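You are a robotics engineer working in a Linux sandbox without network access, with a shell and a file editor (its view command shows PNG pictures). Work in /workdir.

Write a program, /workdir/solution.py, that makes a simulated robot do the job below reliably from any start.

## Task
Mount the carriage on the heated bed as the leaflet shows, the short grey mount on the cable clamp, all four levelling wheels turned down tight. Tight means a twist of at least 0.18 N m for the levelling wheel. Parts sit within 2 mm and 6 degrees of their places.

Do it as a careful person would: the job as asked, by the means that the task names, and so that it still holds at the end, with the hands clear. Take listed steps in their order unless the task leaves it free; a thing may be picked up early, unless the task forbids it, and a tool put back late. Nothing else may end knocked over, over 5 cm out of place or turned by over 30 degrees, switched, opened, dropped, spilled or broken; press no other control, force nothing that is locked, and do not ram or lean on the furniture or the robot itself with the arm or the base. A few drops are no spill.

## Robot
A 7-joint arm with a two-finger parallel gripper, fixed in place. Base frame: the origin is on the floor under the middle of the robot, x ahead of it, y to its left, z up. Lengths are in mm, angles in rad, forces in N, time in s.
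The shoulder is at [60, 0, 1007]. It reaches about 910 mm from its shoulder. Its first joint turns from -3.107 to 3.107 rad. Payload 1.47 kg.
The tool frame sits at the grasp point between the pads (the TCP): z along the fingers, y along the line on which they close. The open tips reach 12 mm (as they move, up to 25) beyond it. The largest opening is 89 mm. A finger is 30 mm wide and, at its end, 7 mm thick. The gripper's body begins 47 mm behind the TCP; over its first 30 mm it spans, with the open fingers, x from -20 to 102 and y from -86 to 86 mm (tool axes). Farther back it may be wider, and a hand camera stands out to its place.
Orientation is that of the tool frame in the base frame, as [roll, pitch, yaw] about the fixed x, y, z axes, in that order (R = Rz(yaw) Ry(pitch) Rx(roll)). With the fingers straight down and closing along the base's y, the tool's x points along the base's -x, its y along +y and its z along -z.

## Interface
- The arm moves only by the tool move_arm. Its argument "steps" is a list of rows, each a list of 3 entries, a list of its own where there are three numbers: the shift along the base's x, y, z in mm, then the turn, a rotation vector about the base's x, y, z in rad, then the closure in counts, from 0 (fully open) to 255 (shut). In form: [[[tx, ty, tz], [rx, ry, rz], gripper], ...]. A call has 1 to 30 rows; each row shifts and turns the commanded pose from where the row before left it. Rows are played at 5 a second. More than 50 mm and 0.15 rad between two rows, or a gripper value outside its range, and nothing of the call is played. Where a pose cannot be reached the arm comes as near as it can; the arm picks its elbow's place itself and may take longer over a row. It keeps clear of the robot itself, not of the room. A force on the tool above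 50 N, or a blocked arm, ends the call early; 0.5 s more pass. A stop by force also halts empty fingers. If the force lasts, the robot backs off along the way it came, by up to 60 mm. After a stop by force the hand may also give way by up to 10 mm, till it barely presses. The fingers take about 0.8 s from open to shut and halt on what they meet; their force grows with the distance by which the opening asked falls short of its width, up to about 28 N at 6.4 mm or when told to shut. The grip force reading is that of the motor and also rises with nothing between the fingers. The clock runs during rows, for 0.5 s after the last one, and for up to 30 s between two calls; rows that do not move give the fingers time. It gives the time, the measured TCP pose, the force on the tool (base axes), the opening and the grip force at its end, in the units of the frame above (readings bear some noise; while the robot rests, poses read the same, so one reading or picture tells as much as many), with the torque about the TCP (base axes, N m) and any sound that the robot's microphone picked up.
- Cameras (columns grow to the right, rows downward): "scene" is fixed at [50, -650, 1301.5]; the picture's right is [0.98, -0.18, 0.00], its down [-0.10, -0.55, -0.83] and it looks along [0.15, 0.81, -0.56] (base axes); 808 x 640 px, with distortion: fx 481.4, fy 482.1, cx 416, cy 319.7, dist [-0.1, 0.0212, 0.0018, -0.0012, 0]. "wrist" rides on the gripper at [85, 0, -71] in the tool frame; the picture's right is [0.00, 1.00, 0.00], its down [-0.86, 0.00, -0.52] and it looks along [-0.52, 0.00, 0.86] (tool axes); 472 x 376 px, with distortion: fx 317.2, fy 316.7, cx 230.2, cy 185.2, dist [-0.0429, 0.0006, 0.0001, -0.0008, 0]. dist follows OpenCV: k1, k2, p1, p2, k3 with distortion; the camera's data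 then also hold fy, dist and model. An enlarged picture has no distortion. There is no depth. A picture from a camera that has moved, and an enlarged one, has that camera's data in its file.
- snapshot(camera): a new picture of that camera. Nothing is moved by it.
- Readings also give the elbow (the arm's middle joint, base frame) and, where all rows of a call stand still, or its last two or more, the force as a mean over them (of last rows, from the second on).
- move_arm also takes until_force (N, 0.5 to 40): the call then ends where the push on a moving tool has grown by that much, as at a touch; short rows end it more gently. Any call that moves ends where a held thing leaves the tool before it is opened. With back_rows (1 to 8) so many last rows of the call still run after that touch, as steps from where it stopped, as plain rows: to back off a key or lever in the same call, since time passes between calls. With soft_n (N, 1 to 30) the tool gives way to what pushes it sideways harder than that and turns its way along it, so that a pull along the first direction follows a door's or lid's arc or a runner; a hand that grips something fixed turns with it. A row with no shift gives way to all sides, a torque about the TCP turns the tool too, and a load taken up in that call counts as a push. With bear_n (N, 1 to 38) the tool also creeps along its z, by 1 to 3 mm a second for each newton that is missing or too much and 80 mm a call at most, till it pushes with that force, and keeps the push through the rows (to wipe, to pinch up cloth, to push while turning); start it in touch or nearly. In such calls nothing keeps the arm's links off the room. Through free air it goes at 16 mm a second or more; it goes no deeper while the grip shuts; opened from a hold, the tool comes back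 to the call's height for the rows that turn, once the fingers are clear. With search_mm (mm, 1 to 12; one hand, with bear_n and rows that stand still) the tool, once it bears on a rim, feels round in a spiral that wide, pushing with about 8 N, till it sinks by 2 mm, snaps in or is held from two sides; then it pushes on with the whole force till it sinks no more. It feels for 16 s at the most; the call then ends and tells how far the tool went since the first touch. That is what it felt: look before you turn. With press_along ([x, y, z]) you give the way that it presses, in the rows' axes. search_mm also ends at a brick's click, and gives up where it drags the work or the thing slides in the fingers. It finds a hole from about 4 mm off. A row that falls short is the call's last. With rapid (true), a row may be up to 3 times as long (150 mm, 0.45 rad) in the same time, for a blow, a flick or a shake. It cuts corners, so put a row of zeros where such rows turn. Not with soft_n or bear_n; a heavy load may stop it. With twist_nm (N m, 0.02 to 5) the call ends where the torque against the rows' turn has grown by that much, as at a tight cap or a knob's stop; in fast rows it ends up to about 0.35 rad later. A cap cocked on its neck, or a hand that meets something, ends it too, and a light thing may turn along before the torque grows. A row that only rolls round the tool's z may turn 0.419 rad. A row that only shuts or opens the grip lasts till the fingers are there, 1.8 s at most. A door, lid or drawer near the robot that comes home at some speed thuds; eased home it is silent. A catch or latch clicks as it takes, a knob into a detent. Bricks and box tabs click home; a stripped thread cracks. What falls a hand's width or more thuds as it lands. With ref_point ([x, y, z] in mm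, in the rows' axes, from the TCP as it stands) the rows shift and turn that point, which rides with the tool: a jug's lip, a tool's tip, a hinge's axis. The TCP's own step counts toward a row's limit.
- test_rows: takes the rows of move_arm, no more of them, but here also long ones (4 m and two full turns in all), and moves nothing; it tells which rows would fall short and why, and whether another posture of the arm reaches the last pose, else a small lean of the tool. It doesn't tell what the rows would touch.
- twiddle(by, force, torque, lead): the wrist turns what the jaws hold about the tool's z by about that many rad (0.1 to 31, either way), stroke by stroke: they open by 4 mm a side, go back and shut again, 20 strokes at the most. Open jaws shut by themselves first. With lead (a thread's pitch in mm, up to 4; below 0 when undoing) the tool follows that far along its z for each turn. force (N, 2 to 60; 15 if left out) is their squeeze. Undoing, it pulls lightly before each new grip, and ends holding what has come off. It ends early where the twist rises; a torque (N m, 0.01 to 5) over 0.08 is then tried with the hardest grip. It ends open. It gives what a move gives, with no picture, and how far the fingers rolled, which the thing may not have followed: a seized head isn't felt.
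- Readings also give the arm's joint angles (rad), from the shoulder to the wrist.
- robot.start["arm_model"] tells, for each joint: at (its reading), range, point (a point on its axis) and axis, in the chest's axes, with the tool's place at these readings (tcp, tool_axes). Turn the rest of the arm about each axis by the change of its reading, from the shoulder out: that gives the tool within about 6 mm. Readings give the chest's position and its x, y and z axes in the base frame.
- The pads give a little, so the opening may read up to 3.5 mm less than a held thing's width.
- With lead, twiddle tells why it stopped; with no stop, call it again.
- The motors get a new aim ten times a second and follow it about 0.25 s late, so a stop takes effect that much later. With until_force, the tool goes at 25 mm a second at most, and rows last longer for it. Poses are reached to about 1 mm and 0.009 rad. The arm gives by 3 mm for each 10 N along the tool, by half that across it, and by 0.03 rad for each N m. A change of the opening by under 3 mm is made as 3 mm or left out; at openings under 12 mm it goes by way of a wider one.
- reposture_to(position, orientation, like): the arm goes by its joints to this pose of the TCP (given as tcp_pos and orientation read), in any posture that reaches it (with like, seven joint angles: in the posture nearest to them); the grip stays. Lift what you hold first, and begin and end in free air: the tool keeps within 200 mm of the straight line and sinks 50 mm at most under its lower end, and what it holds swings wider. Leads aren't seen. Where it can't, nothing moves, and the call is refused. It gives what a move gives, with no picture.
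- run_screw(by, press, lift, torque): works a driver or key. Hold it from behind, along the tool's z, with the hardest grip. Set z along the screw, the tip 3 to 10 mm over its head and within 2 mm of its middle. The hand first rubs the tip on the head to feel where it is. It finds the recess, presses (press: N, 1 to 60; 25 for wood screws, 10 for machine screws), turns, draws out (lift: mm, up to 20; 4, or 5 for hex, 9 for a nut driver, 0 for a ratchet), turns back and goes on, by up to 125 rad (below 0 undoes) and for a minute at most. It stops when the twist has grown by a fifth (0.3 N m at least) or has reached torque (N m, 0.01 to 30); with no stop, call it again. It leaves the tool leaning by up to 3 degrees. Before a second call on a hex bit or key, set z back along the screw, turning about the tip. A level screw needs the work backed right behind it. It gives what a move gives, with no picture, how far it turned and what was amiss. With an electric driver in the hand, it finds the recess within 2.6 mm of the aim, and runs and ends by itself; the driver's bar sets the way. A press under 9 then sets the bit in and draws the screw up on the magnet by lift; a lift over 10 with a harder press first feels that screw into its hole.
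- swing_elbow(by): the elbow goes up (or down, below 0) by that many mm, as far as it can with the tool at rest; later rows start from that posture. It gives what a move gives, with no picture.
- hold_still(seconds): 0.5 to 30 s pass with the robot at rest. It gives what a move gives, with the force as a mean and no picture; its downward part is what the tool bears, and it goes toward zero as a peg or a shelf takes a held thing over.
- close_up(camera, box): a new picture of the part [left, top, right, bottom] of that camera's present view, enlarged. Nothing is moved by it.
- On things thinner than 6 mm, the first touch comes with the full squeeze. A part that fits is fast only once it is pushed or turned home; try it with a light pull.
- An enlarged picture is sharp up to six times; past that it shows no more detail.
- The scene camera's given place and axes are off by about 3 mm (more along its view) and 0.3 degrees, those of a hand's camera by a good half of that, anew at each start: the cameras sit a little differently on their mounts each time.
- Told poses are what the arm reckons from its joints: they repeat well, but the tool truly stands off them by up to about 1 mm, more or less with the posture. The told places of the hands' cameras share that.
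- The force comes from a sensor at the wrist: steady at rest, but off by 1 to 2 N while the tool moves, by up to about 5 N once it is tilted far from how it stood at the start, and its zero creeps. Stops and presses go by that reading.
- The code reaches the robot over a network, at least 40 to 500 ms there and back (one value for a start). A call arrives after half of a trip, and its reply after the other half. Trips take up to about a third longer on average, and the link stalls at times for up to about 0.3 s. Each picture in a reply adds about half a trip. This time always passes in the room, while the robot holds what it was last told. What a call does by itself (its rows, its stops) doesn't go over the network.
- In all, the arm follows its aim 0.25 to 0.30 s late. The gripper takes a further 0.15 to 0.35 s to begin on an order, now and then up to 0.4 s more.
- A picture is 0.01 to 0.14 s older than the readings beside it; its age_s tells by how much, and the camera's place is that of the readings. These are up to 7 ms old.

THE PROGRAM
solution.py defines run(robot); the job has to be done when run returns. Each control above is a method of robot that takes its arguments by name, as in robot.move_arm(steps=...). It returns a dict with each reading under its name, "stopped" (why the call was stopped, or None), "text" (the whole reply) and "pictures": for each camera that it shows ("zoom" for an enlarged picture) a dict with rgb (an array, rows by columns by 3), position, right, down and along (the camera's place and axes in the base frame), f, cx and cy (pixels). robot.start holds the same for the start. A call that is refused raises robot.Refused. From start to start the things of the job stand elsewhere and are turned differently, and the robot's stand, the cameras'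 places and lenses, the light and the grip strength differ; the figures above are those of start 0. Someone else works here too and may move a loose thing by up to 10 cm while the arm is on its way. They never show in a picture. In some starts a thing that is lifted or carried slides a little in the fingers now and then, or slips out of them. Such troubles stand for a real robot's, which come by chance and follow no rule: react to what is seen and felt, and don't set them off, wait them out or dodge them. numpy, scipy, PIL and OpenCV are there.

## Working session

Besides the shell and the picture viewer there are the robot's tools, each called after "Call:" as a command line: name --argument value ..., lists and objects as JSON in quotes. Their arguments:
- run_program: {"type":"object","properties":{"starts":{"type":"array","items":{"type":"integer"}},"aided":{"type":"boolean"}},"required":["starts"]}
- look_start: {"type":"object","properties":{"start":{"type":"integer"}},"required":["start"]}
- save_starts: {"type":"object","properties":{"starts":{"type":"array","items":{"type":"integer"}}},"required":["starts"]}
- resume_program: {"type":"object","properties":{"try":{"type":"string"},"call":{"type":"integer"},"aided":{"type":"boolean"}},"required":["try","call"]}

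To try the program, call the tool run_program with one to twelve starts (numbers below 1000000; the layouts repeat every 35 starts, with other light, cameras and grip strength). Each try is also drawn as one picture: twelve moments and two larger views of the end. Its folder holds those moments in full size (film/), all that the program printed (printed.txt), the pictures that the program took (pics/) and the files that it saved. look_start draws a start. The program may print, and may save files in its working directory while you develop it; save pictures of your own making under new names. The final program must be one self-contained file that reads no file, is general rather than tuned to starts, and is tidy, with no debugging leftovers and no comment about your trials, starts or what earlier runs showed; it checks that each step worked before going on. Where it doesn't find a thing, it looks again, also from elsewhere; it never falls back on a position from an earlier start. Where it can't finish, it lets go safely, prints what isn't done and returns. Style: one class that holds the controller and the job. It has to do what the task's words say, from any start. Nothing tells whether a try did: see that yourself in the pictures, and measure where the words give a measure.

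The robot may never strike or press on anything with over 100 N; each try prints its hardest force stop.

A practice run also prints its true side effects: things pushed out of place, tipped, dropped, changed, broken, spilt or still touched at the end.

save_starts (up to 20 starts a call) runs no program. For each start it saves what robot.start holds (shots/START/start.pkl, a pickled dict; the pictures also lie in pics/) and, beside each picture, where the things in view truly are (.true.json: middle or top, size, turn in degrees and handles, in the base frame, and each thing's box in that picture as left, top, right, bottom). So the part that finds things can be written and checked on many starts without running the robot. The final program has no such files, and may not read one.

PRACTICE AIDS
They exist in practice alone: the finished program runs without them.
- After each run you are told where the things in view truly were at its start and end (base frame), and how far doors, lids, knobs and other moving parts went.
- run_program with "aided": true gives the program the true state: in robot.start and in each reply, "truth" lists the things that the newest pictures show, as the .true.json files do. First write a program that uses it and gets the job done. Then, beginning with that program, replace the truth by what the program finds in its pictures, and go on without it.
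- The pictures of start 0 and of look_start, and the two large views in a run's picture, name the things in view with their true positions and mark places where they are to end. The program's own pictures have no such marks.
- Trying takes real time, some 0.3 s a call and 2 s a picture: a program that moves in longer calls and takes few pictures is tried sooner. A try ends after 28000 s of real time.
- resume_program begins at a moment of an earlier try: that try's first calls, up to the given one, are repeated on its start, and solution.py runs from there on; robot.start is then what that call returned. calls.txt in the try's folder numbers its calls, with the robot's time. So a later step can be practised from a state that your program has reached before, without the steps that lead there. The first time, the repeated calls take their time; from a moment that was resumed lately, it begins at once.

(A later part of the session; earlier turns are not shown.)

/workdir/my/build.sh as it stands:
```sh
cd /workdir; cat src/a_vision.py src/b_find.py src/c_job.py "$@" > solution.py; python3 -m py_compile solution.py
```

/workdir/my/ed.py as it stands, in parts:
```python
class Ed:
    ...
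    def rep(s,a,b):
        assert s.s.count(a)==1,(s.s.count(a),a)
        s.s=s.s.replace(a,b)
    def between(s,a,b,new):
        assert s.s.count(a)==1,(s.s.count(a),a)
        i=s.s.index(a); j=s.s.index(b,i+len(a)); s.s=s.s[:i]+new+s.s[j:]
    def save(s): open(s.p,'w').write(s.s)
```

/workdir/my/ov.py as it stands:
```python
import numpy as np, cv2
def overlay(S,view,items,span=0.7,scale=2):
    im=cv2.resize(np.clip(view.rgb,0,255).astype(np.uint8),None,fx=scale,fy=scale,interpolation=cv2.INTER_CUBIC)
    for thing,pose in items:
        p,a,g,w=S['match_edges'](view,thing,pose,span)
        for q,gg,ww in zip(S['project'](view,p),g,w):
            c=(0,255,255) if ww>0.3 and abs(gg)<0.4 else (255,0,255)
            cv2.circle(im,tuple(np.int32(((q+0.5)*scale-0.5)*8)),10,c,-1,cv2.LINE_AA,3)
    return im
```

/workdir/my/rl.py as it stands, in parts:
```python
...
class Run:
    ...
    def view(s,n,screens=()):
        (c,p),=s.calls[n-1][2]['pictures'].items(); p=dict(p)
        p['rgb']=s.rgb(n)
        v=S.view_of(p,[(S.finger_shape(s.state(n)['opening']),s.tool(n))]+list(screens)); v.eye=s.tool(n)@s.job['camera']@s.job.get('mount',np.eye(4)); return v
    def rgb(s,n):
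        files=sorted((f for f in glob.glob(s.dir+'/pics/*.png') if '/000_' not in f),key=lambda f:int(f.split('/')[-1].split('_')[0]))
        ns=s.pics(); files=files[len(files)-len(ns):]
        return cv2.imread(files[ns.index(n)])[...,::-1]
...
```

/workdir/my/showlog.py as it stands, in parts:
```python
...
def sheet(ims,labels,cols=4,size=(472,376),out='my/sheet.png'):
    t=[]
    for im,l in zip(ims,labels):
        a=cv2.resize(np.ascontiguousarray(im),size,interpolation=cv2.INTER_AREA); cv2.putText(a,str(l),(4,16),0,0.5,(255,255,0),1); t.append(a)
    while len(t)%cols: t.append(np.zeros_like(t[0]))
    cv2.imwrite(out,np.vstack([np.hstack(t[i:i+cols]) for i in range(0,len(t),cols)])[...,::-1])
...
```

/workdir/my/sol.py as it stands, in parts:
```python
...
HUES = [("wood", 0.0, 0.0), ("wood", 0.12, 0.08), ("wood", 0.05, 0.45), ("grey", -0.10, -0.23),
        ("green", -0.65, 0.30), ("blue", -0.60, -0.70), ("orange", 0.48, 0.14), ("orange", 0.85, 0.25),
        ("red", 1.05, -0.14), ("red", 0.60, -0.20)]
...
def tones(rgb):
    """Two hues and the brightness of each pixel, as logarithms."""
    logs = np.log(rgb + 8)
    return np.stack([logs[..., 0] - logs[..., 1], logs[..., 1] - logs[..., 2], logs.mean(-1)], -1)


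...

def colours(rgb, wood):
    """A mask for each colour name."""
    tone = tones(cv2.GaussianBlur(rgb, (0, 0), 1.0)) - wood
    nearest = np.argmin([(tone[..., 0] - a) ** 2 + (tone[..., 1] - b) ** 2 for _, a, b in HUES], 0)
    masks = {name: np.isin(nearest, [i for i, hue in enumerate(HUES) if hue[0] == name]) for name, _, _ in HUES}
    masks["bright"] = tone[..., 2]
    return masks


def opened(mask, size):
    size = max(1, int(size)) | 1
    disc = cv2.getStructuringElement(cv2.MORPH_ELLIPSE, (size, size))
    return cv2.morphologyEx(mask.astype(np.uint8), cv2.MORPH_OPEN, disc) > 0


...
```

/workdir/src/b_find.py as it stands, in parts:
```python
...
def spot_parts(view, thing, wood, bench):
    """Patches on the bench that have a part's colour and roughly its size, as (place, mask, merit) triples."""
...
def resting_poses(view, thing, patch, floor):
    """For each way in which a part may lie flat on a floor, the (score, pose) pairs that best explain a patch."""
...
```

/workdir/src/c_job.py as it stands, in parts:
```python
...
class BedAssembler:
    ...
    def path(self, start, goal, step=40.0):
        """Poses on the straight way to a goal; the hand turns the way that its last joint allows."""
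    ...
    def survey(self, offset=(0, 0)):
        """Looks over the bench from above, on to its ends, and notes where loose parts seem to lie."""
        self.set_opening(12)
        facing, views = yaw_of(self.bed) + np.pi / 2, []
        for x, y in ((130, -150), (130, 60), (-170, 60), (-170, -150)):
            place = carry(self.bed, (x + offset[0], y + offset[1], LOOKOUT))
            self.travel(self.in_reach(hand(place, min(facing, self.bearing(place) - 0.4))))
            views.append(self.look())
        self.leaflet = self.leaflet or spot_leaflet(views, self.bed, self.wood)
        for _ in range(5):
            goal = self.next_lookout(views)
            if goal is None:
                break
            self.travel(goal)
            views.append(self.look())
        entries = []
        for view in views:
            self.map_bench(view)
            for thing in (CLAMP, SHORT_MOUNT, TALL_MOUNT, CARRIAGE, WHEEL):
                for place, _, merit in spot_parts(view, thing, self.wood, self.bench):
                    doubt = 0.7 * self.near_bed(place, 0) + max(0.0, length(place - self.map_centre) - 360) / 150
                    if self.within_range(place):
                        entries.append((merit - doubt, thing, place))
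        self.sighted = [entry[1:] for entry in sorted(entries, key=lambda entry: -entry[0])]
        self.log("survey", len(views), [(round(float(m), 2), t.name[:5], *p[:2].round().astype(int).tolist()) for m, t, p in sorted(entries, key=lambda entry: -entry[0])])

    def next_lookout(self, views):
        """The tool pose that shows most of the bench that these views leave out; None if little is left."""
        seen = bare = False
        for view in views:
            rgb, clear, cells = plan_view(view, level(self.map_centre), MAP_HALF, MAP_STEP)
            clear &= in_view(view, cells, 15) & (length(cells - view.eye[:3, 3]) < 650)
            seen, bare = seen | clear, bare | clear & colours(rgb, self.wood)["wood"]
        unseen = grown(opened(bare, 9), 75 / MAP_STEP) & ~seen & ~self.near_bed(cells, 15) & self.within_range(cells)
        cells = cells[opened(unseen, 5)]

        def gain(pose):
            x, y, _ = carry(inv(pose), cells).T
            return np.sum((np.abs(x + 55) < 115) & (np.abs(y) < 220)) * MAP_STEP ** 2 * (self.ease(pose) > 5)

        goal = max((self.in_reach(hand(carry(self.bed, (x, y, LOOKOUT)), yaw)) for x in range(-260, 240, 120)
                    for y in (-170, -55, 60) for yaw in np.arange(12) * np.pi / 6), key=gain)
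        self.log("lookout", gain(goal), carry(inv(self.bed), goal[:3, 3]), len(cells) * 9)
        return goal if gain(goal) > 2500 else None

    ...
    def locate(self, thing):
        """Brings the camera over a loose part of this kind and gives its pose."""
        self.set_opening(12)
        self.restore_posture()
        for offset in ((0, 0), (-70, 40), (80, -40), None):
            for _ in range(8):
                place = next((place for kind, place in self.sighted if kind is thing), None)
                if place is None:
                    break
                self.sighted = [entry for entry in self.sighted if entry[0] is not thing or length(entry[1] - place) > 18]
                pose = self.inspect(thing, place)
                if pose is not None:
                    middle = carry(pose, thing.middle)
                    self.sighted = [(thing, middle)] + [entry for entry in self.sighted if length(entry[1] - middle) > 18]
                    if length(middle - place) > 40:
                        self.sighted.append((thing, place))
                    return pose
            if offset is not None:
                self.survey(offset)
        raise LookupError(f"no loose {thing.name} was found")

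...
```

View /workdir/my/sheet.png

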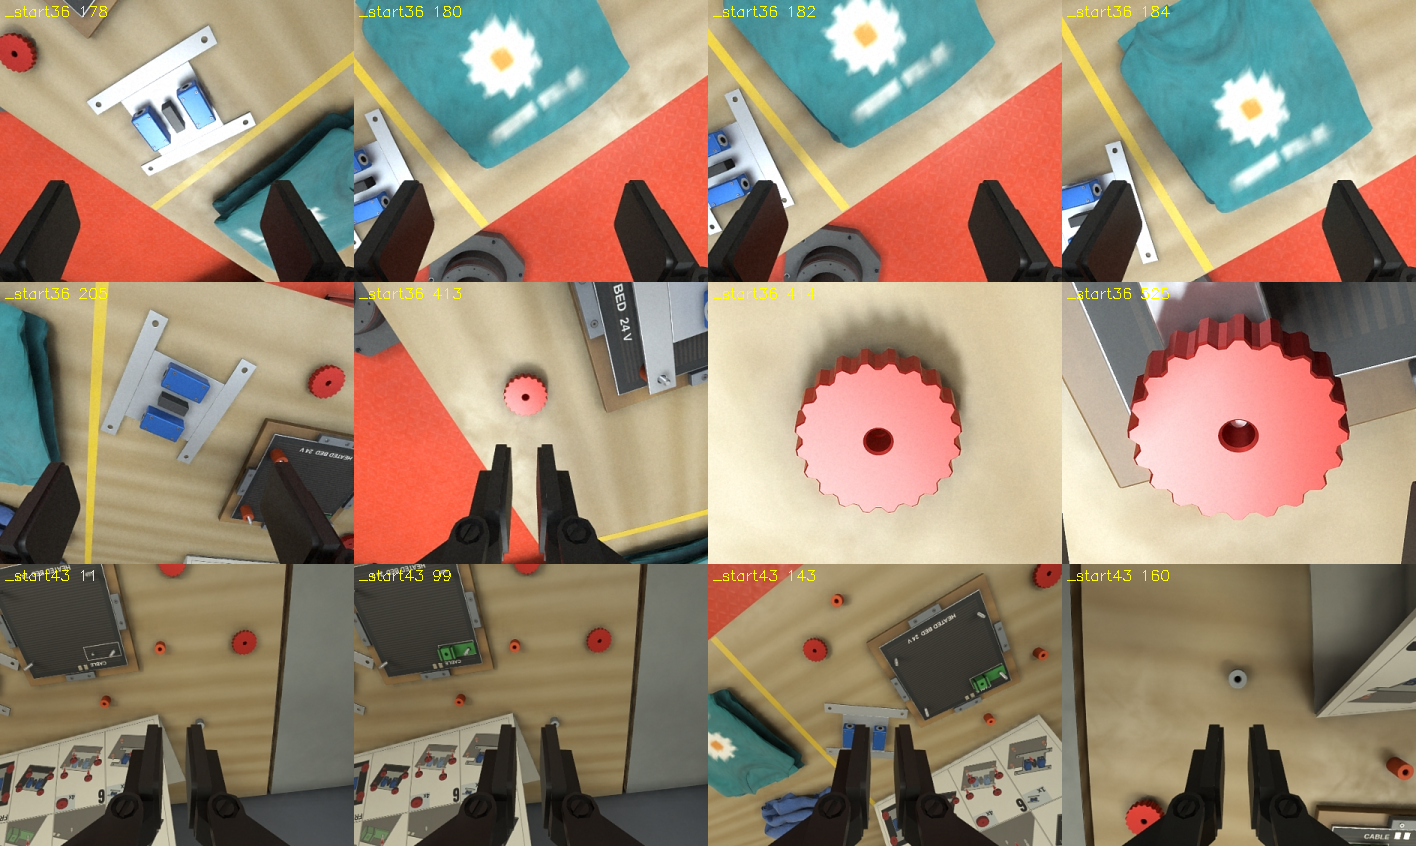

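```bash
cd /workdir/my && cat > t19.py <<'E'
from rl import *
r=Run('026_start36'); bed=r.job['bed']; wood=r.job['wood']; bench=bed[2,3]-14
v=r.view(178,[(S.BED,bed)])
m=S.colours(v.rgb,wood)
for p,patch,merit in S.spot_parts(v,S.CARRIAGE,wood,bench):
    tr=sorted(S.resting_poses(v,S.CARRIAGE,patch,bench),key=lambda t:-t[0])
    print(p,patch.sum(),merit,tr[0][0])
print(wood, v.rgb[135,258], v.rgb[165,200], v.rgb[100,230])
pal={'wood':(200,170,110),'grey':(128,128,128),'green':(0,200,0),'blue':(0,0,255),'orange':(255,140,0),'red':(255,0,0)}
ims=[]
for n in (178,413,414,525):
    v=r.view(n); m=S.colours(v.rgb,wood); im=np.zeros_like(v.rgb)
    for k,c in pal.items(): im[m[k]]=c
    ims+= [v.rgb.astype(np.uint8),im.astype(np.uint8)]
print(r.view(414).rgb[r.view(414).size[1]*2//3,::40])
sheet(ims,['']*8,cols=4,size=(354,282),out='/workdir/my/sheet.png')
E
python3 t19.py
```

```text
[906.9   0.5 752. ] 10458 0.33965197055057805 0.41242140531539917
[0.08 0.21 5.17] [138. 207. 255.] [168. 230. 253.] [255. 255. 255.]
[[252. 245. 218.]
 [250. 245. 218.]
 [241. 231. 204.]
 [227. 213. 184.]
 [255. 206. 206.]
 [255. 199. 199.]
 [255. 190. 190.]
 [255. 175. 175.]
 [253. 153. 149.]
 [217. 204. 171.]
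 [215. 198. 163.]
 [228. 209. 175.]]
```

View /workdir/my/sheet.png

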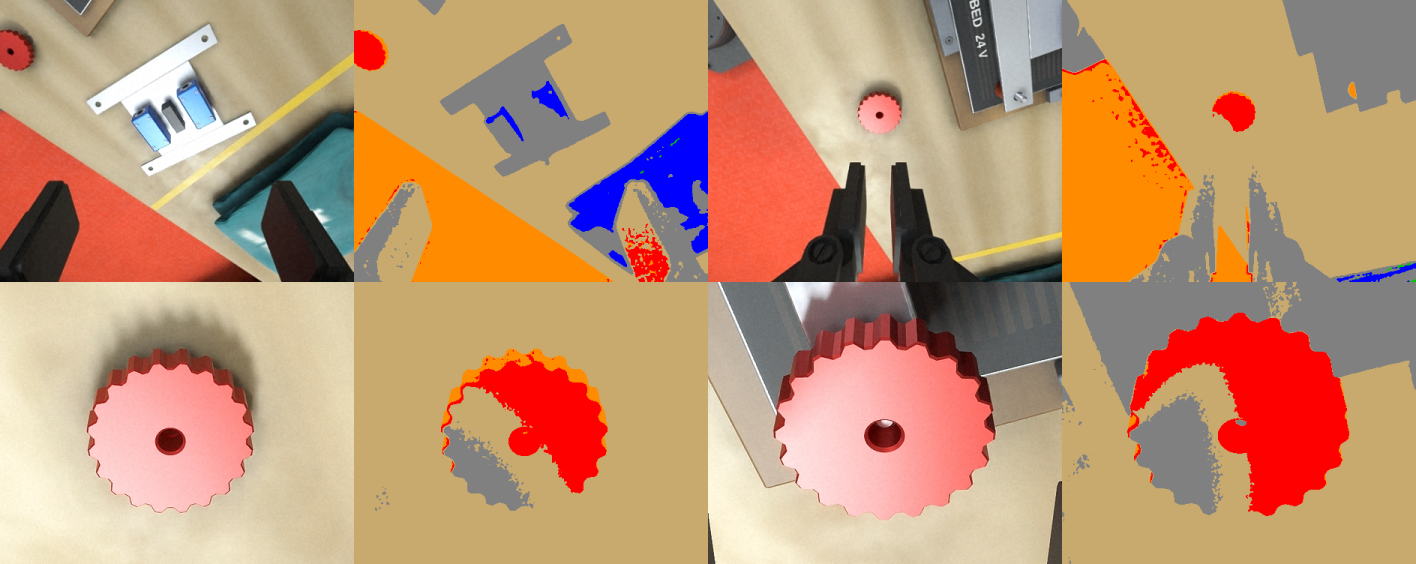

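```bash
cd /workdir && python3 - <<'E'
import sys; sys.path.insert(0,'my')
from ed import Ed
e=Ed('a_vision.py')
e.between('def colours(rgb, wood):','def opened(','''def nearest_hue(tone):
    return np.argmin([(tone[..., 0] - a) ** 2 + (tone[..., 1] - b) ** 2 for _, a, b in HUES], 0)


def colours(rgb, wood):
    """A mask for each colour name, and the brightness. Pale pixels in glare are judged with less white in them."""
    rgb = cv2.GaussianBlur(rgb, (0, 0), 1.0)
    tone = tones(rgb) - wood
    nearest, dull = nearest_hue(tone), np.array([name in ("wood", "grey") for name, _, _ in HUES])
    glare = dull[nearest] & (tone[..., 2] > 0.08)
    beneath = nearest_hue(tones(rgb[glare] - 0.65 * rgb[glare].min(-1, keepdims=True)) - wood)
    nearest[glare] = np.where(dull[beneath], nearest[glare], beneath)
    masks = {name: np.isin(nearest, [i for i, hue in enumerate(HUES) if hue[0] == name]) for name, _, _ in HUES}
    masks["bright"] = tone[..., 2]
    return masks


''')
e.save()
e=Ed('c_job.py')
e.rep('for offset in ((0, 0), (-70, 40), (80, -40), None):','for offset in ((-70, 40), (80, -40), (-30, -60), (0, 0), None):')
e.rep('''        for _ in range(5):
            goal = self.next_lookout(views)''','''        for _ in range(6):
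            goal = self.next_lookout(views)''')
e.rep('gain(goal) > 2500','gain(goal) > 1500')
e.save()
E
cp my/sol.py my/sol_old.py; sh my/build.sh && cp solution.py my/sol.py; cd my; python3 t19.py | head -3; cat > t20.py <<'E'
from rl import *
import sol_old as O, os
res=[]
for d in sorted(glob.glob('/workdir/runs/02[56]*')+glob.glob('/workdir/runs/01[5-8]*')):
    name=os.path.basename(d)
    try: r=Run(name)
    except Exception as e: continue
    files=sorted(glob.glob(r.dir+'/pics/*wrist.png'))[::2]
    best=(0,None)
    for f in files:
        rgb=cv2.imread(f)[...,::-1].astype(np.float32)
        a,b=O.colours(rgb,r.job['wood']),S.colours(rgb,r.job['wood'])
        ch=((a['wood']|a['grey'])&~(b['wood']|b['grey']))
        if ch.sum()>best[0]: best=(ch.sum(),rgb,ch)
    print(name,r.job['wood'],best[0]); res.append((best[0],name,best))
res.sort(key=lambda x:-x[0]); ims=[];ls=[]
for n,name,b in res[:8]:
    im=b[1].copy(); im[b[2]]=(255,0,255); ims.append(im.astype(np.uint8)); ls.append(name)
sheet(ims,ls,cols=4,size=(354,282),out='/workdir/my/sheet2.png')
E
python3 t20.py
```

```text
[906.89   0.47 752.  ] 10461 0.3414396074731676 0.4141750931739807
[742.32  82.7  752.  ] 3064 0.8685187943521955 0.7419722080230713
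[0.08 0.21 5.17] [138. 207. 255.] [168. 230. 253.] [255. 255. 255.]
015_start1 [0.04 0.21 5.01] 323
015_start11 [0.04 0.21 5.01] 323
015_start13 [0.1  0.27 4.98] 582
015_start20 [0.11 0.24 4.74] 864
015_start5 [0.06 0.24 4.93] 256
015_start8 [0.05 0.19 4.98] 1540
016_start0 [0.06 0.22 4.91] 224
016_start2 [-0.02  0.16  4.99] 2555
016_start3 [0.07 0.26 4.91] 1160
016_start4 [0.03 0.25 4.96] 296
017_start10 [0.07 0.24 5.06] 498
017_start6 [0.03 0.21 4.99] 556
017_start9 [0.14 0.27 4.95] 496
018_start12 [0.08 0.26 5.05] 314
018_start14 [-0.01  0.19  4.91] 220
018_start15 [0.01 0.18 4.98] 1244
018_start16 [0.04 0.23 5.01] 112
018_start18 [0.08 0.24 4.97] 128
018_start19 [0.02 0.16 5.04] 1379
018_start21 [0.04 0.2  4.89] 632
018_start22 [0.12 0.28 4.92] 191
025_start18 [0.08 0.24 4.97] 172
025_start19 [0.02 0.16 5.04] 1702
025_start36 [0.08 0.21 5.17] 2729
025_start37 [0.01 0.16 4.94] 200
025_start40 [0.12 0.28 4.97] 161
025_start43 [0.11 0.31 4.94] 521
026_start36 [0.08 0.21 5.17] 2464
026_start43 [0.11 0.31 4.94] 521
026_start48 [0.07 0.25 4.7 ] 719
026_start52 [0.1  0.26 4.97] 232
```

View /workdir/my/sheet2.png

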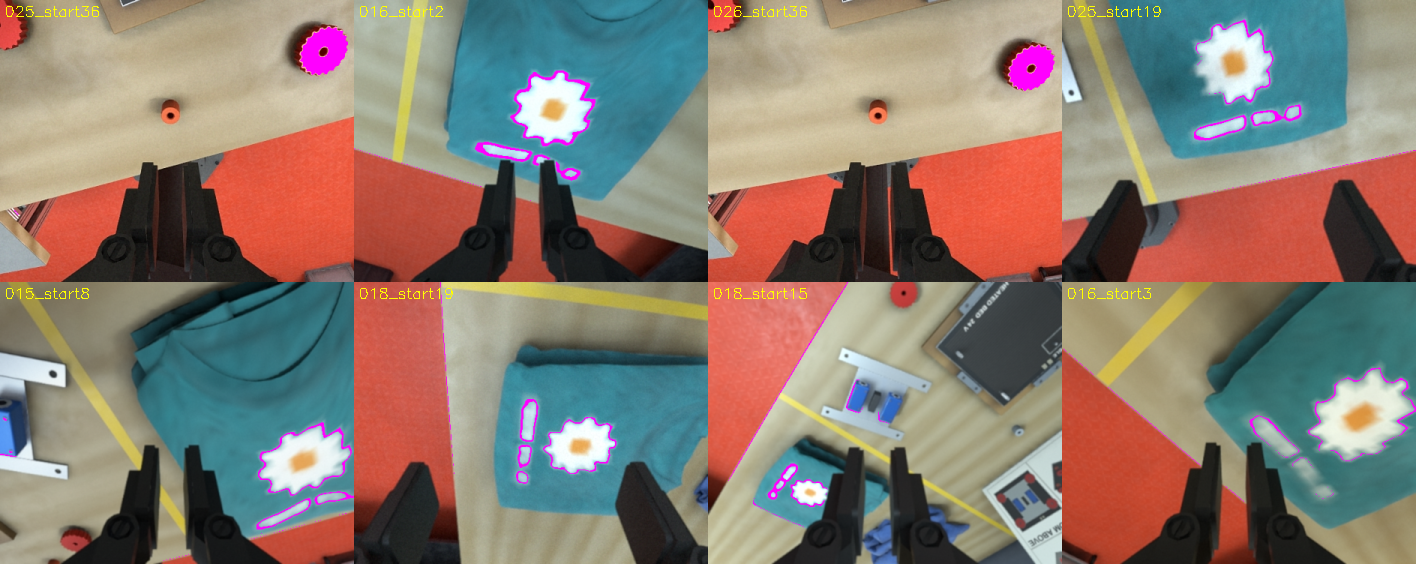

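```bash
cd /workdir; cat my/build.sh; wc -l src/*.py solution.py
```

```text
cd /workdir; cat src/a_vision.py src/b_find.py src/c_job.py "$@" > solution.py; python3 -m py_compile solution.py
   505 src/a_vision.py
   248 src/b_find.py
   921 src/c_job.py
    33 src/dev.py
    55 src/drop.py
    13 src/test.py
  1674 solution.py
  3449 total
```

```bash
cd /workdir; cat src/a_vision.py
```

```text
"""Assembles the printer bed of the leaflet: cable clamp, mounts, carriage, levelling wheels.

Lengths are in mm and angles in rad. Poses are 4 x 4 matrices in the robot's base frame.
Things are found by colour and then measured by fitting the edges of their shapes to the
pictures of the hand's camera, which is calibrated on the bed at the outset.
"""
from types import SimpleNamespace

import cv2
import numpy as np
from scipy.ndimage import maximum_filter1d
from scipy.spatial.transform import Rotation

inv = np.linalg.inv


# ---------------------------------------------------------------- poses

def frame(place=(0, 0, 0), turn=(0, 0, 0)):
    pose = np.eye(4)
    pose[:3, :3] = Rotation.from_rotvec(turn).as_matrix()
    pose[:3, 3] = place
    return pose


def level(place, yaw=0.0):
    return frame(place, (0, 0, yaw))


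def hand(place, yaw):
    """Tool pose with the fingers straight down; at yaw 0 the camera looks along +x."""
    return level(place, yaw) @ np.diag([-1.0, 1.0, -1.0, 1.0])


def leaning(pose, lean):
    """A tool pose with the fingers swung toward the camera's side."""
    return pose @ frame(turn=(0, lean, 0))


def upright(pose):
    return hand(pose[:3, 3], yaw_of(pose))


def lifted(pose, height):
    return frame((0, 0, height)) @ pose


def turned(pose, centre, angle):
    """A pose turned clockwise about an upright axis."""
    return frame(centre) @ level((0, 0, 0), -angle) @ frame(-centre) @ pose


def carry(pose, points):
    return np.asarray(points, float) @ pose[:3, :3].T + pose[:3, 3]


def yaw_of(pose):
    return np.arctan2(-pose[0, 1], pose[1, 1])


def lean_of(pose):
    return np.arccos(np.clip(pose[2, 2], -1, 1))


def lies_flat(pose):
    """Whether a pose is turned from the upright by just a whole number of quarters."""
    return np.abs(pose[2, :3]).max() > 0.99999 or abs(pose[2, 2]) < 0.004


def turn_between(start, end):
    return Rotation.from_matrix(end[:3, :3] @ start[:3, :3].T).as_rotvec()


def wrap(angle):
    return (angle + np.pi) % (2 * np.pi) - np.pi


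def length(vectors):
    return np.linalg.norm(vectors, axis=-1)


def circle(count):
    angles = np.arange(count) * 2 * np.pi / count
    return np.c_[np.cos(angles), np.sin(angles), np.zeros(count)]


# ---------------------------------------------------------------- shapes

def box(x, y, z, colour):
    low, high = np.array([x, y, z], float).T
    return SimpleNamespace(centre=(low + high) / 2, half=(high - low) / 2, round=False, colour=colour)


def can(x, y, radius, z, colour):
    solid = box((x - radius, x + radius), (y - radius, y + radius), z, colour)
    solid.round = True
    return solid


def rim(solid, side, inset=0.0):
    """Corners of a solid's top (side 1) or bottom (side -1)."""
    plan = circle(32) if solid.round else np.array([[1, 1, 0], [-1, 1, 0], [-1, -1, 0], [1, -1, 0]])
    return solid.centre + (plan + (0, 0, side)) * (solid.half - inset)


def corners(solid):
    return np.vstack([rim(solid, 1), rim(solid, -1)])


def loop(points):
    return list(zip(points, np.roll(points, -1, axis=0)))


def ring(x, y, z, radius):
    return loop((x, y, z) + radius * circle(20))


def lines_of(solids, bevel=0.5):
    """The edges of solids; a bevelled rim has two."""
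    lines = []
    for solid in solids:
        for side in (-1, 1):
            lines += loop(rim(solid, side, (bevel, bevel, 0))) + loop(rim(solid, side, (0, 0, bevel)))
        if not solid.round:
            lines += zip(rim(solid, 1), rim(solid, -1))
    return lines


def dots_on(lines, spacing):
    """Points along straight lines, and the direction of the line at each."""
    points, ways = [np.zeros((0, 3))], [np.zeros((0, 3))]
    for start, end in lines:
        span = length(end - start)
        count = max(1, int(span / spacing))
        points.append(start + np.outer((np.arange(count) + 0.5) / count, end - start))
        ways.append(np.tile((end - start) / span, (count, 1)))
    return np.vstack(points), np.vstack(ways)


def shape(name, solids, lines=(), spacing=1.5, smooth=(), **more):
    """A thing's solids and edges; the smooth solids also show their flanks as edges."""
    points, ways = dots_on(lines, spacing)
    hull = np.vstack([corners(solid) for solid in solids])
    return SimpleNamespace(name=name, solids=solids, points=points, ways=ways, spacing=spacing, smooth=smooth,
                           hull=hull, middle=(hull.min(0) + hull.max(0)) / 2, **more)


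def part(name, solids, lines, colour, holds, rests, holes=((0, 0, 0),), phases=(0.0,), **more):
    """A loose part, with its origin on its underside.

    Each hold is a place for the finger tips, the hand's yaw and the width between the fingers; the
    first serves for mounting. The part may come to rest turned by any of rests. Phases are the
    turns about its axis that look different.
    """
    turns = np.arange(0, 2 * np.pi, 0.1) if len(holes) == 1 else (0, np.pi)
    holds = [(np.array(place, float), yaw + turn, width) for place, yaw, width in holds for turn in turns]
    return shape(name, solids, lines, colour=colour, holds=holds, width=holds[0][2], rests=rests,
                 holes=np.array(holes, float), phases=phases, round=len(holes) == 1, **more)


SCREWS = np.array([[-68.0, 54, 0], [-68, -54, 0], [68, -54, 0], [68, 54, 0]])
SCREW_TOP = 29.0
PITCH = 0.8
BENCH_BELOW_BED = 14.0
PLATE = 81.5
BOARD = 97.5
CABLE_MARK = np.array([[-76.0, 43, 0], [-76, 65, 0], [-21, 65, 0], [-21, 43, 0]])
LEAFLET_WIDTH, LEAFLET_HEIGHT, LEAFLET_LEAN = 420.0, 270.0, 0.42


def bed_shape():
    """The bed in its holder; the origin is the middle of its top, and y points to the leaflet."""
    plate = box((-PLATE, PLATE), (-PLATE, PLATE), (-4, 0), "black")
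    solids = [plate, box((-BOARD, BOARD), (-BOARD, BOARD), (-BENCH_BELOW_BED, -4), "wood")]
    for side in (-1, 1):
        across = sorted((83.5 * side, 94.5 * side))
        solids += [box((-25, 25), across, (-4, 2), "grey"), box(across, (-25, 25), (-4, 2), "grey")]
    solids += [can(x, y, 2.5, (0, SCREW_TOP - 1), "grey") for x, y, _ in SCREWS] + [can(-34, 54, 2.5, (0, 7), "grey")]
    return shape("heated bed", solids, loop(rim(plate, 1)), 2.5)


def screw_shape():
    solids = [can(0, 0, 2.5, (SCREW_TOP - 8, SCREW_TOP - 1), "grey")]
    return shape("screw", solids, ring(0, 0, SCREW_TOP, 1.5) + loop(rim(solids[0], 1)), 0.6, solids)


def clamp_shape():
    solids = [box((-9, 22), (-9, 9), (0, 3), "green"), box((22, 46), (-9, 9), (0, 13), "green")]
    lines = lines_of(solids) + ring(0, 0, 3, 3.1) + ring(34, 0, 13, 3) + ring(0, 0, 0, 3.1) + ring(34, 0, 0, 3)
    lines += [(np.array([x, -9, 13.3]), np.array([x, 9, 13.3])) for x in (24.5, 27.5, 40.5, 43.5)]
    return part("cable clamp", solids, lines, "green", [((31, 0, 3), 0, 18.0), ((34, 0, 5), np.pi / 2, 24.0)],
                rests=[(quarter * np.pi / 2, 0, 0) for quarter in range(4)], holes=[(0, 0, 0), (34, 0, 0)])


def mount_shape(name, height, colour):
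    solids = [can(0, 0, 8, (0, height), colour)]
    lines = lines_of(solids) + ring(0, 0, height, 3.5) + ring(0, 0, 0, 3.5)
    return part(name, solids, lines, colour, [((0, 0, 4), 0, 16.0)], smooth=solids,
                rests=[(0, lean, 0) for lean in (0, np.pi / 2)])


def carriage_shape():
    solids = [box((-44, 44), (-44, 44), (0, 3), "grey"), box((-6, 6), (-17, 17), (3, 21), "black")]
    for side in (-1, 1):
        solids += [box((-78, 78), sorted((44 * side, 64 * side)), (0, 3), "grey"),
                   box(sorted((17 * side, 41 * side)), (-24, 24), (3, 23), "blue")]
    lines = lines_of(solids[2:]) + loop(rim(solids[0], 1))
    for x, y, _ in SCREWS:
        lines += ring(x, y, 3, 3.2)
    holds = [((0, 0, 6), np.pi / 2, 82.0), ((-27, 0, 6), 0, 48.0), ((27, 0, 6), 0, 48.0)]
    return part("carriage", solids, lines, "blue", holds, rests=[(0, 0, 0)], holes=SCREWS, spacing=3.0)


def wheel_shape():
    solids = [can(0, 0, 17.2, (3.4, 12.6), "red"), can(0, 0, 7, (0, 3.4), "red")]
    teeth = circle(80) * np.tile([18.9, 18.9, 17.3, 17.3], 20)[:, None]
    lines = loop(teeth * 0.985 + (0, 0, 12.8)) + loop(teeth * 0.99 + (0, 0, 3.6))
    lines += ring(0, 0, 0.2, 7) + ring(0, 0, 3.4, 7)
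    lines += 3 * (ring(0, 0, 13, 3.3) + ring(0, 0, 0, 3.0))  # the bore counts thrice: it tells which side is up
    return part("levelling wheel", solids, lines, "red", [((0, 0, 3), 0, 38.0)], phases=np.arange(4) * np.pi / 40,
                rests=[(0, lean, 0) for lean in (0, np.pi / 2, np.pi)])


def finger_reach(opening):
    """How far the finger tips stand beyond the TCP."""
    return np.interp(opening, [0, 19, 33, 47, 68, 82, 89], [24.4, 25.3, 24.7, 23.4, 20.0, 15.5, 12.0])


def finger_shape(opening):
    tip, inner = finger_reach(opening), opening / 2 - 0.5
    solids = []
    for side in (-1, 1):
        for near, far, start, end in ((inner, inner + 8.5, 60, -0.5), (inner, inner + 16, 60, 16),
                                      (inner + 2, inner + 26, 60, 33), (inner + 8, 90, 100, 45)):
            solids.append(box((-17, 17), sorted((near * side, far * side)), (tip - start, tip - end), "black"))
    return shape("fingers", solids)


BED = bed_shape()
SCREW = screw_shape()
CLAMP = clamp_shape()
SHORT_MOUNT = mount_shape("short mount", 15.0, "grey")
TALL_MOUNT = mount_shape("tall mount", 18.0, "orange")
CARRIAGE = carriage_shape()
WHEEL = wheel_shape()


def flipped(thing, pose):
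    return pose @ frame(2 * thing.middle, (np.pi, 0, 0))


def surface_under(things, points, floor):
    """The height of the upright (shape, pose) pairs, or of the floor, at some places."""
    heights = np.full(len(points), floor)
    for thing, pose in things:
        local = carry(inv(pose), points)
        for solid in thing.solids:
            offsets = np.abs(local - solid.centre)[:, :2] / (solid.half[:2] + 1)
            inside = (length(offsets) if solid.round else offsets.max(1)) < 1
            heights[inside] = np.maximum(heights[inside], pose[2, 3] + solid.centre[2] + solid.half[2])
    return heights


def hidden(thing, pose, points, eye):
    """Which points does the thing hide from the eye?"""
    back = inv(pose)
    points = carry(back, points)
    rays = carry(back, eye) - points + 1e-9
    hit = np.zeros(len(points), bool)
    for solid in thing.solids:
        half, start = solid.half - 0.15, points - solid.centre
        walls = np.stack([(-half - start) / rays, (half - start) / rays])
        near, far = walls.min(0).max(1), walls.max(0).min(1)
        if solid.round:
            a, b = (rays[:, :2] ** 2).sum(1), (rays * start)[:, :2].sum(1)
            root = np.sqrt(np.maximum(b * b - a * ((start[:, :2] ** 2).sum(1) - half[0] ** 2), 0))
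            near, far = np.maximum(near, (-b - root) / a), np.minimum(far, (-b + root) / a)
        hit |= far > np.maximum(near, 0)
    return hit


def outline(thing, pose, eye):
    """Points and directions of a thing's edges, with the flanks of its round solids."""
    flanks = []
    for solid in thing.smooth:
        x, y, _ = carry(inv(pose), eye) - solid.centre
        spread = np.arccos(min(1.0, solid.half[0] / max(np.hypot(x, y), 1e-6)))
        for angle in np.arctan2(y, x) + np.array([-spread, spread]):
            flanks.append([solid.centre + solid.half * (np.cos(angle), np.sin(angle), end) for end in (-1, 1)])
    points, ways = dots_on(flanks, thing.spacing)
    return carry(pose, np.vstack([thing.points, points])), np.vstack([thing.ways, ways]) @ pose[:3, :3].T


# ---------------------------------------------------------------- pictures

# log(red / green) and log(green / blue), counted from those of the bench's wood
HUES = [("wood", 0.0, 0.0), ("wood", 0.12, 0.08), ("wood", 0.05, 0.45), ("grey", -0.10, -0.23),
        ("green", -0.65, 0.30), ("blue", -0.60, -0.70), ("orange", 0.48, 0.14), ("orange", 0.85, 0.25),
        ("red", 1.05, -0.14), ("red", 0.60, -0.20)]


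def view_of(picture, screens=()):
    """A picture without distortion; screens are the (shape, pose) pairs that may hide things in it."""
    eye = np.eye(4)
    axes = np.c_[picture["right"], picture["down"], picture["along"]]
    eye[:3, :3], eye[:3, 3] = Rotation.from_matrix(axes).as_matrix(), picture["position"]
    f, cx, cy = picture["f"], picture["cx"], picture["cy"]
    rgb = np.ascontiguousarray(picture["rgb"][..., :3])
    if picture.get("dist") is not None:
        lens = np.array([[f, 0, cx], [0, picture.get("fy", f), cy], [0, 0, 1]])
        rgb = cv2.undistort(rgb, lens, np.array(picture["dist"], float), None,
                            np.array([[f, 0, cx], [0, f, cy], [0, 0, 1]]))
    return SimpleNamespace(rgb=rgb.astype(np.float32), eye=eye, f=f, centre=np.array([cx, cy]),
                           size=np.array(rgb.shape[1::-1]), screens=list(screens))


def project(view, points):
    local = carry(inv(view.eye), points)
    return view.centre + view.f * local[..., :2] / np.maximum(local[..., 2:], 1.0)


def on_plane(view, pixels, height):
    flat = (np.asarray(pixels, float) - view.centre) / view.f
    rays = np.concatenate([flat, np.ones_like(flat[..., :1])], -1) @ view.eye[:3, :3].T
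    return view.eye[:3, 3] + rays * (height - view.eye[2, 3]) / np.minimum(rays[..., 2:], -1e-3)


def in_view(view, points, border=2):
    pixels = project(view, points)
    return np.all((pixels > border) & (pixels < view.size - 1 - border), -1)


def sample(image, pixels):
    pixels = np.clip(pixels, -1e4, 1e4).astype(np.float32)
    return cv2.remap(image, pixels[..., 0], pixels[..., 1], cv2.INTER_LINEAR)


def silhouette(view, things, shades=None, grow=0.0):
    """What the (shape, pose) pairs cover in a picture, or only their solids of some colours."""
    mask = np.zeros(view.size[::-1], np.uint8)
    for thing, pose in things:
        for solid in thing.solids:
            if shades is None or solid.colour in shades:
                points = solid.centre + (corners(solid) - solid.centre) * (1 + grow / solid.half)
                pixels = np.clip(project(view, carry(pose, points)), -8000, 8000)
                cv2.fillConvexPoly(mask, cv2.convexHull(np.int32(pixels * 8)), 1, shift=3)
    return mask > 0


def tones(rgb):
    """Two hues and the brightness of each pixel, as logarithms."""
    logs = np.log(rgb + 8)
    return np.stack([logs[..., 0] - logs[..., 1], logs[..., 1] - logs[..., 2], logs.mean(-1)], -1)


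def wood_tone(rgb):
    """The tones of the wood in a picture of the bench."""
    tone = tones(cv2.GaussianBlur(rgb, (0, 0), 1.5)).reshape(-1, 3)
    warm = (np.abs(tone[:, 0] - 0.07) < 0.2) & (np.abs(tone[:, 1] - 0.27) < 0.17) & (tone[:, 2] > 4.3)
    return np.median(tone[warm], 0) if warm.sum() > 500 else np.array([0.07, 0.25, 5.0])


def nearest_hue(tone):
    return np.argmin([(tone[..., 0] - a) ** 2 + (tone[..., 1] - b) ** 2 for _, a, b in HUES], 0)


def colours(rgb, wood):
    """A mask for each colour name, and the brightness. Pale pixels in glare are judged with less white in them."""
    rgb = cv2.GaussianBlur(rgb, (0, 0), 1.0)
    tone = tones(rgb) - wood
    nearest, dull = nearest_hue(tone), np.array([name in ("wood", "grey") for name, _, _ in HUES])
    glare = dull[nearest] & (tone[..., 2] > 0.08)
    beneath = nearest_hue(tones(rgb[glare] - 0.65 * rgb[glare].min(-1, keepdims=True)) - wood)
    nearest[glare] = np.where(dull[beneath], nearest[glare], beneath)
    masks = {name: np.isin(nearest, [i for i, hue in enumerate(HUES) if hue[0] == name]) for name, _, _ in HUES}
    masks["bright"] = tone[..., 2]
    return masks


def opened(mask, size):
    size = max(1, int(size)) | 1
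    disc = cv2.getStructuringElement(cv2.MORPH_ELLIPSE, (size, size))
    return cv2.morphologyEx(mask.astype(np.uint8), cv2.MORPH_OPEN, disc) > 0


def grown(mask, size):
    return cv2.distanceTransform((~mask).astype(np.uint8), cv2.DIST_L2, 3) <= size


def blobs(mask, least=10):
    """The connected parts of a mask, each with its holes filled."""
    for contour in cv2.findContours(mask.astype(np.uint8), cv2.RETR_EXTERNAL, cv2.CHAIN_APPROX_NONE)[0]:
        if cv2.contourArea(contour) >= least:
            yield cv2.drawContours(np.zeros(mask.shape, np.uint8), [contour], -1, 1, -1) > 0


def middle_of(mask):
    moments = cv2.moments(mask.astype(np.uint8), True)
    return np.array([moments["m10"], moments["m01"]]) / max(moments["m00"], 1)


# ---------------------------------------------------------------- edge fitting

def match_edges(view, thing, pose, span):
    """Seeks each visible edge point of a thing in the picture, up to span mm to either side.

    Gives the points, the directions of the search, the gaps to the edges found and their weights.
    """
    eye = view.eye[:3, 3]
    points, ways = outline(thing, pose, eye)
    across = np.cross(points - eye, ways)
    seen = in_view(view, points, 4) & (length(across) > 0.3 * length(points - eye))
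    for screen, place in [(thing, pose)] + view.screens:
        seen[seen] = ~hidden(screen, place, points[seen], eye)
    points, ways, across = points[seen], ways[seen], across[seen] / length(across[seen])[:, None]
    if len(points) < 8:
        return points, across, np.zeros(len(points)), np.zeros(len(points))
    pixel = np.median(length(points - eye)) / view.f
    span = max(span, 2.5 * pixel)
    offsets = np.linspace(-span, span, 25)
    blur = max(0.8, span / 12 / pixel)
    smooth = cv2.GaussianBlur(view.rgb, (0, 0), blur)
    probes = points[:, None] + offsets[:, None] * across[:, None]
    profile = np.mean([sample(smooth, project(view, probes + shift * thing.spacing * ways[:, None]))
                       for shift in (-0.3, 0, 0.3)], 0)
    slope = np.gradient(profile, axis=1) * pixel / (span / 12) * np.hypot(blur, 1.2)
    grey = slope.mean(-1, keepdims=True)
    strength = length(slope - 0.6 * grey) / (np.median(profile, axis=(1, 2))[:, None] + 40)
    strength *= in_view(view, probes, 1)
    if thing is BED:
        strength *= grey[..., 0] > 0
    left, here, right = strength[:, :-2], strength[:, 1:-1], strength[:, 2:]
    merit = here * (here >= left) * (here >= right) * np.exp(-(offsets[1:-1] / (0.7 * span)) ** 2)
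    rows, best = np.arange(len(points)), merit.argmax(1)
    left, here, right = left[rows, best], here[rows, best], right[rows, best]
    fine = np.clip(0.5 * (right - left) / np.maximum(2 * here - left - right, 1e-9), -0.5, 0.5)
    weights = np.clip((here - 0.008) / 0.025, 0, 1) * (merit[rows, best] > 0)
    return points, across, offsets[best + 1] + fine * span / 12, weights


def robust_step(jacobian, gaps, weights, drift, spread, scale):
    """A Gauss-Newton step that discounts stray edges and is drawn back by the prior."""
    step = np.zeros(len(spread))
    for width in (3 * scale, 1.5 * scale, scale, scale):
        weight = weights / (1 + ((gaps - jacobian @ step) / width) ** 2) / (4 * scale) ** 2
        normal = jacobian.T @ (jacobian * weight[:, None]) + np.diag(spread ** -2.0)
        step = np.linalg.solve(normal, jacobian.T @ (weight * gaps) - drift / spread ** 2)
    return step


def fit(view, thing, pose, spread, spans=(3, 2, 1.2, 0.7, 0.7), axes=np.eye(3)):
    """Refines a pose; spread is how far it may shift along and turn about the given axes.

    Gives the pose and the share of its edges that the picture bears out.
    """
    spread, drift = np.array(spread, float), np.zeros(6)
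    for span in spans:
        points, across, gaps, weights = match_edges(view, thing, pose, span)
        middle = carry(pose, thing.middle)
        jacobian = np.c_[across @ axes, np.cross(points - middle, across) @ axes]
        step = robust_step(jacobian, gaps, weights, drift, spread, span / 5)
        drift += step
        pose = frame(middle + axes @ step[:3], axes @ step[3:]) @ frame(-middle) @ pose
    if len(gaps) < 8:
        return pose, 0.0
    near = max(0.3, 0.8 * length(middle - view.eye[:3, 3]) / view.f)
    return pose, float(np.mean(weights * np.exp(-((gaps - jacobian @ step) / near) ** 2 / 2)))


def best_fit(view, thing, poses, spread, **options):
    return max((fit(view, thing, pose, spread, **options) for pose in poses), key=lambda found: found[1])


def phases_of(thing, pose):
    return [pose @ level((0, 0, 0), phase) for phase in thing.phases]


def sift(view, thing, poses):
    """Fits many rough poses freely, dropping the poorer ones as the fits get finer; gives the last few."""
    spread = (8, 8, 8, 0.25, 0.25, 0.25)
    for spans, keep in (((6, 4, 3, 2, 1.5), 8), ((3, 2, 1.2, 0.8), 4), ((2, 1.2, 0.7, 0.7), 4)):
        found = sorted((fit(view, thing, pose, spread, spans) for pose in poses), key=lambda entry: -entry[1])[:keep]
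        poses = [phase for pose, _ in found for phase in phases_of(thing, pose)]
    return found


def calibrate(views, bed):
    """Fits the bed's pose and the error of the camera's mount to views from several sides."""
    told, mount, drift = [view.eye for view in views], np.eye(4), np.zeros(12)
    spread = np.array([30, 30, 30, 1e-3, 1e-3, 0.2, 2, 2, 2, 0.004, 0.004, 0.004])
    for span in (5, 4, 2.5, 1.5, 1.5, 1.5):
        rows = []
        for view in views:
            points, across, gaps, weights = match_edges(view, BED, bed, span)
            axes = view.eye[:3, :3]
            rows.append(np.c_[across, np.cross(points - bed[:3, 3], across), -across @ axes,
                              -np.cross(points - view.eye[:3, 3], across) @ axes, gaps, weights])
        rows = np.vstack(rows)
        step = robust_step(rows[:, :12], rows[:, 12], rows[:, 13], drift, spread, span / 3)
        drift += step
        bed = level(bed[:3, 3] + step[:3], yaw_of(bed) + step[5])
        mount = mount @ frame(step[6:9], step[9:])
        for view, eye in zip(views, told):
            view.eye = eye @ mount
    return bed, mount
```

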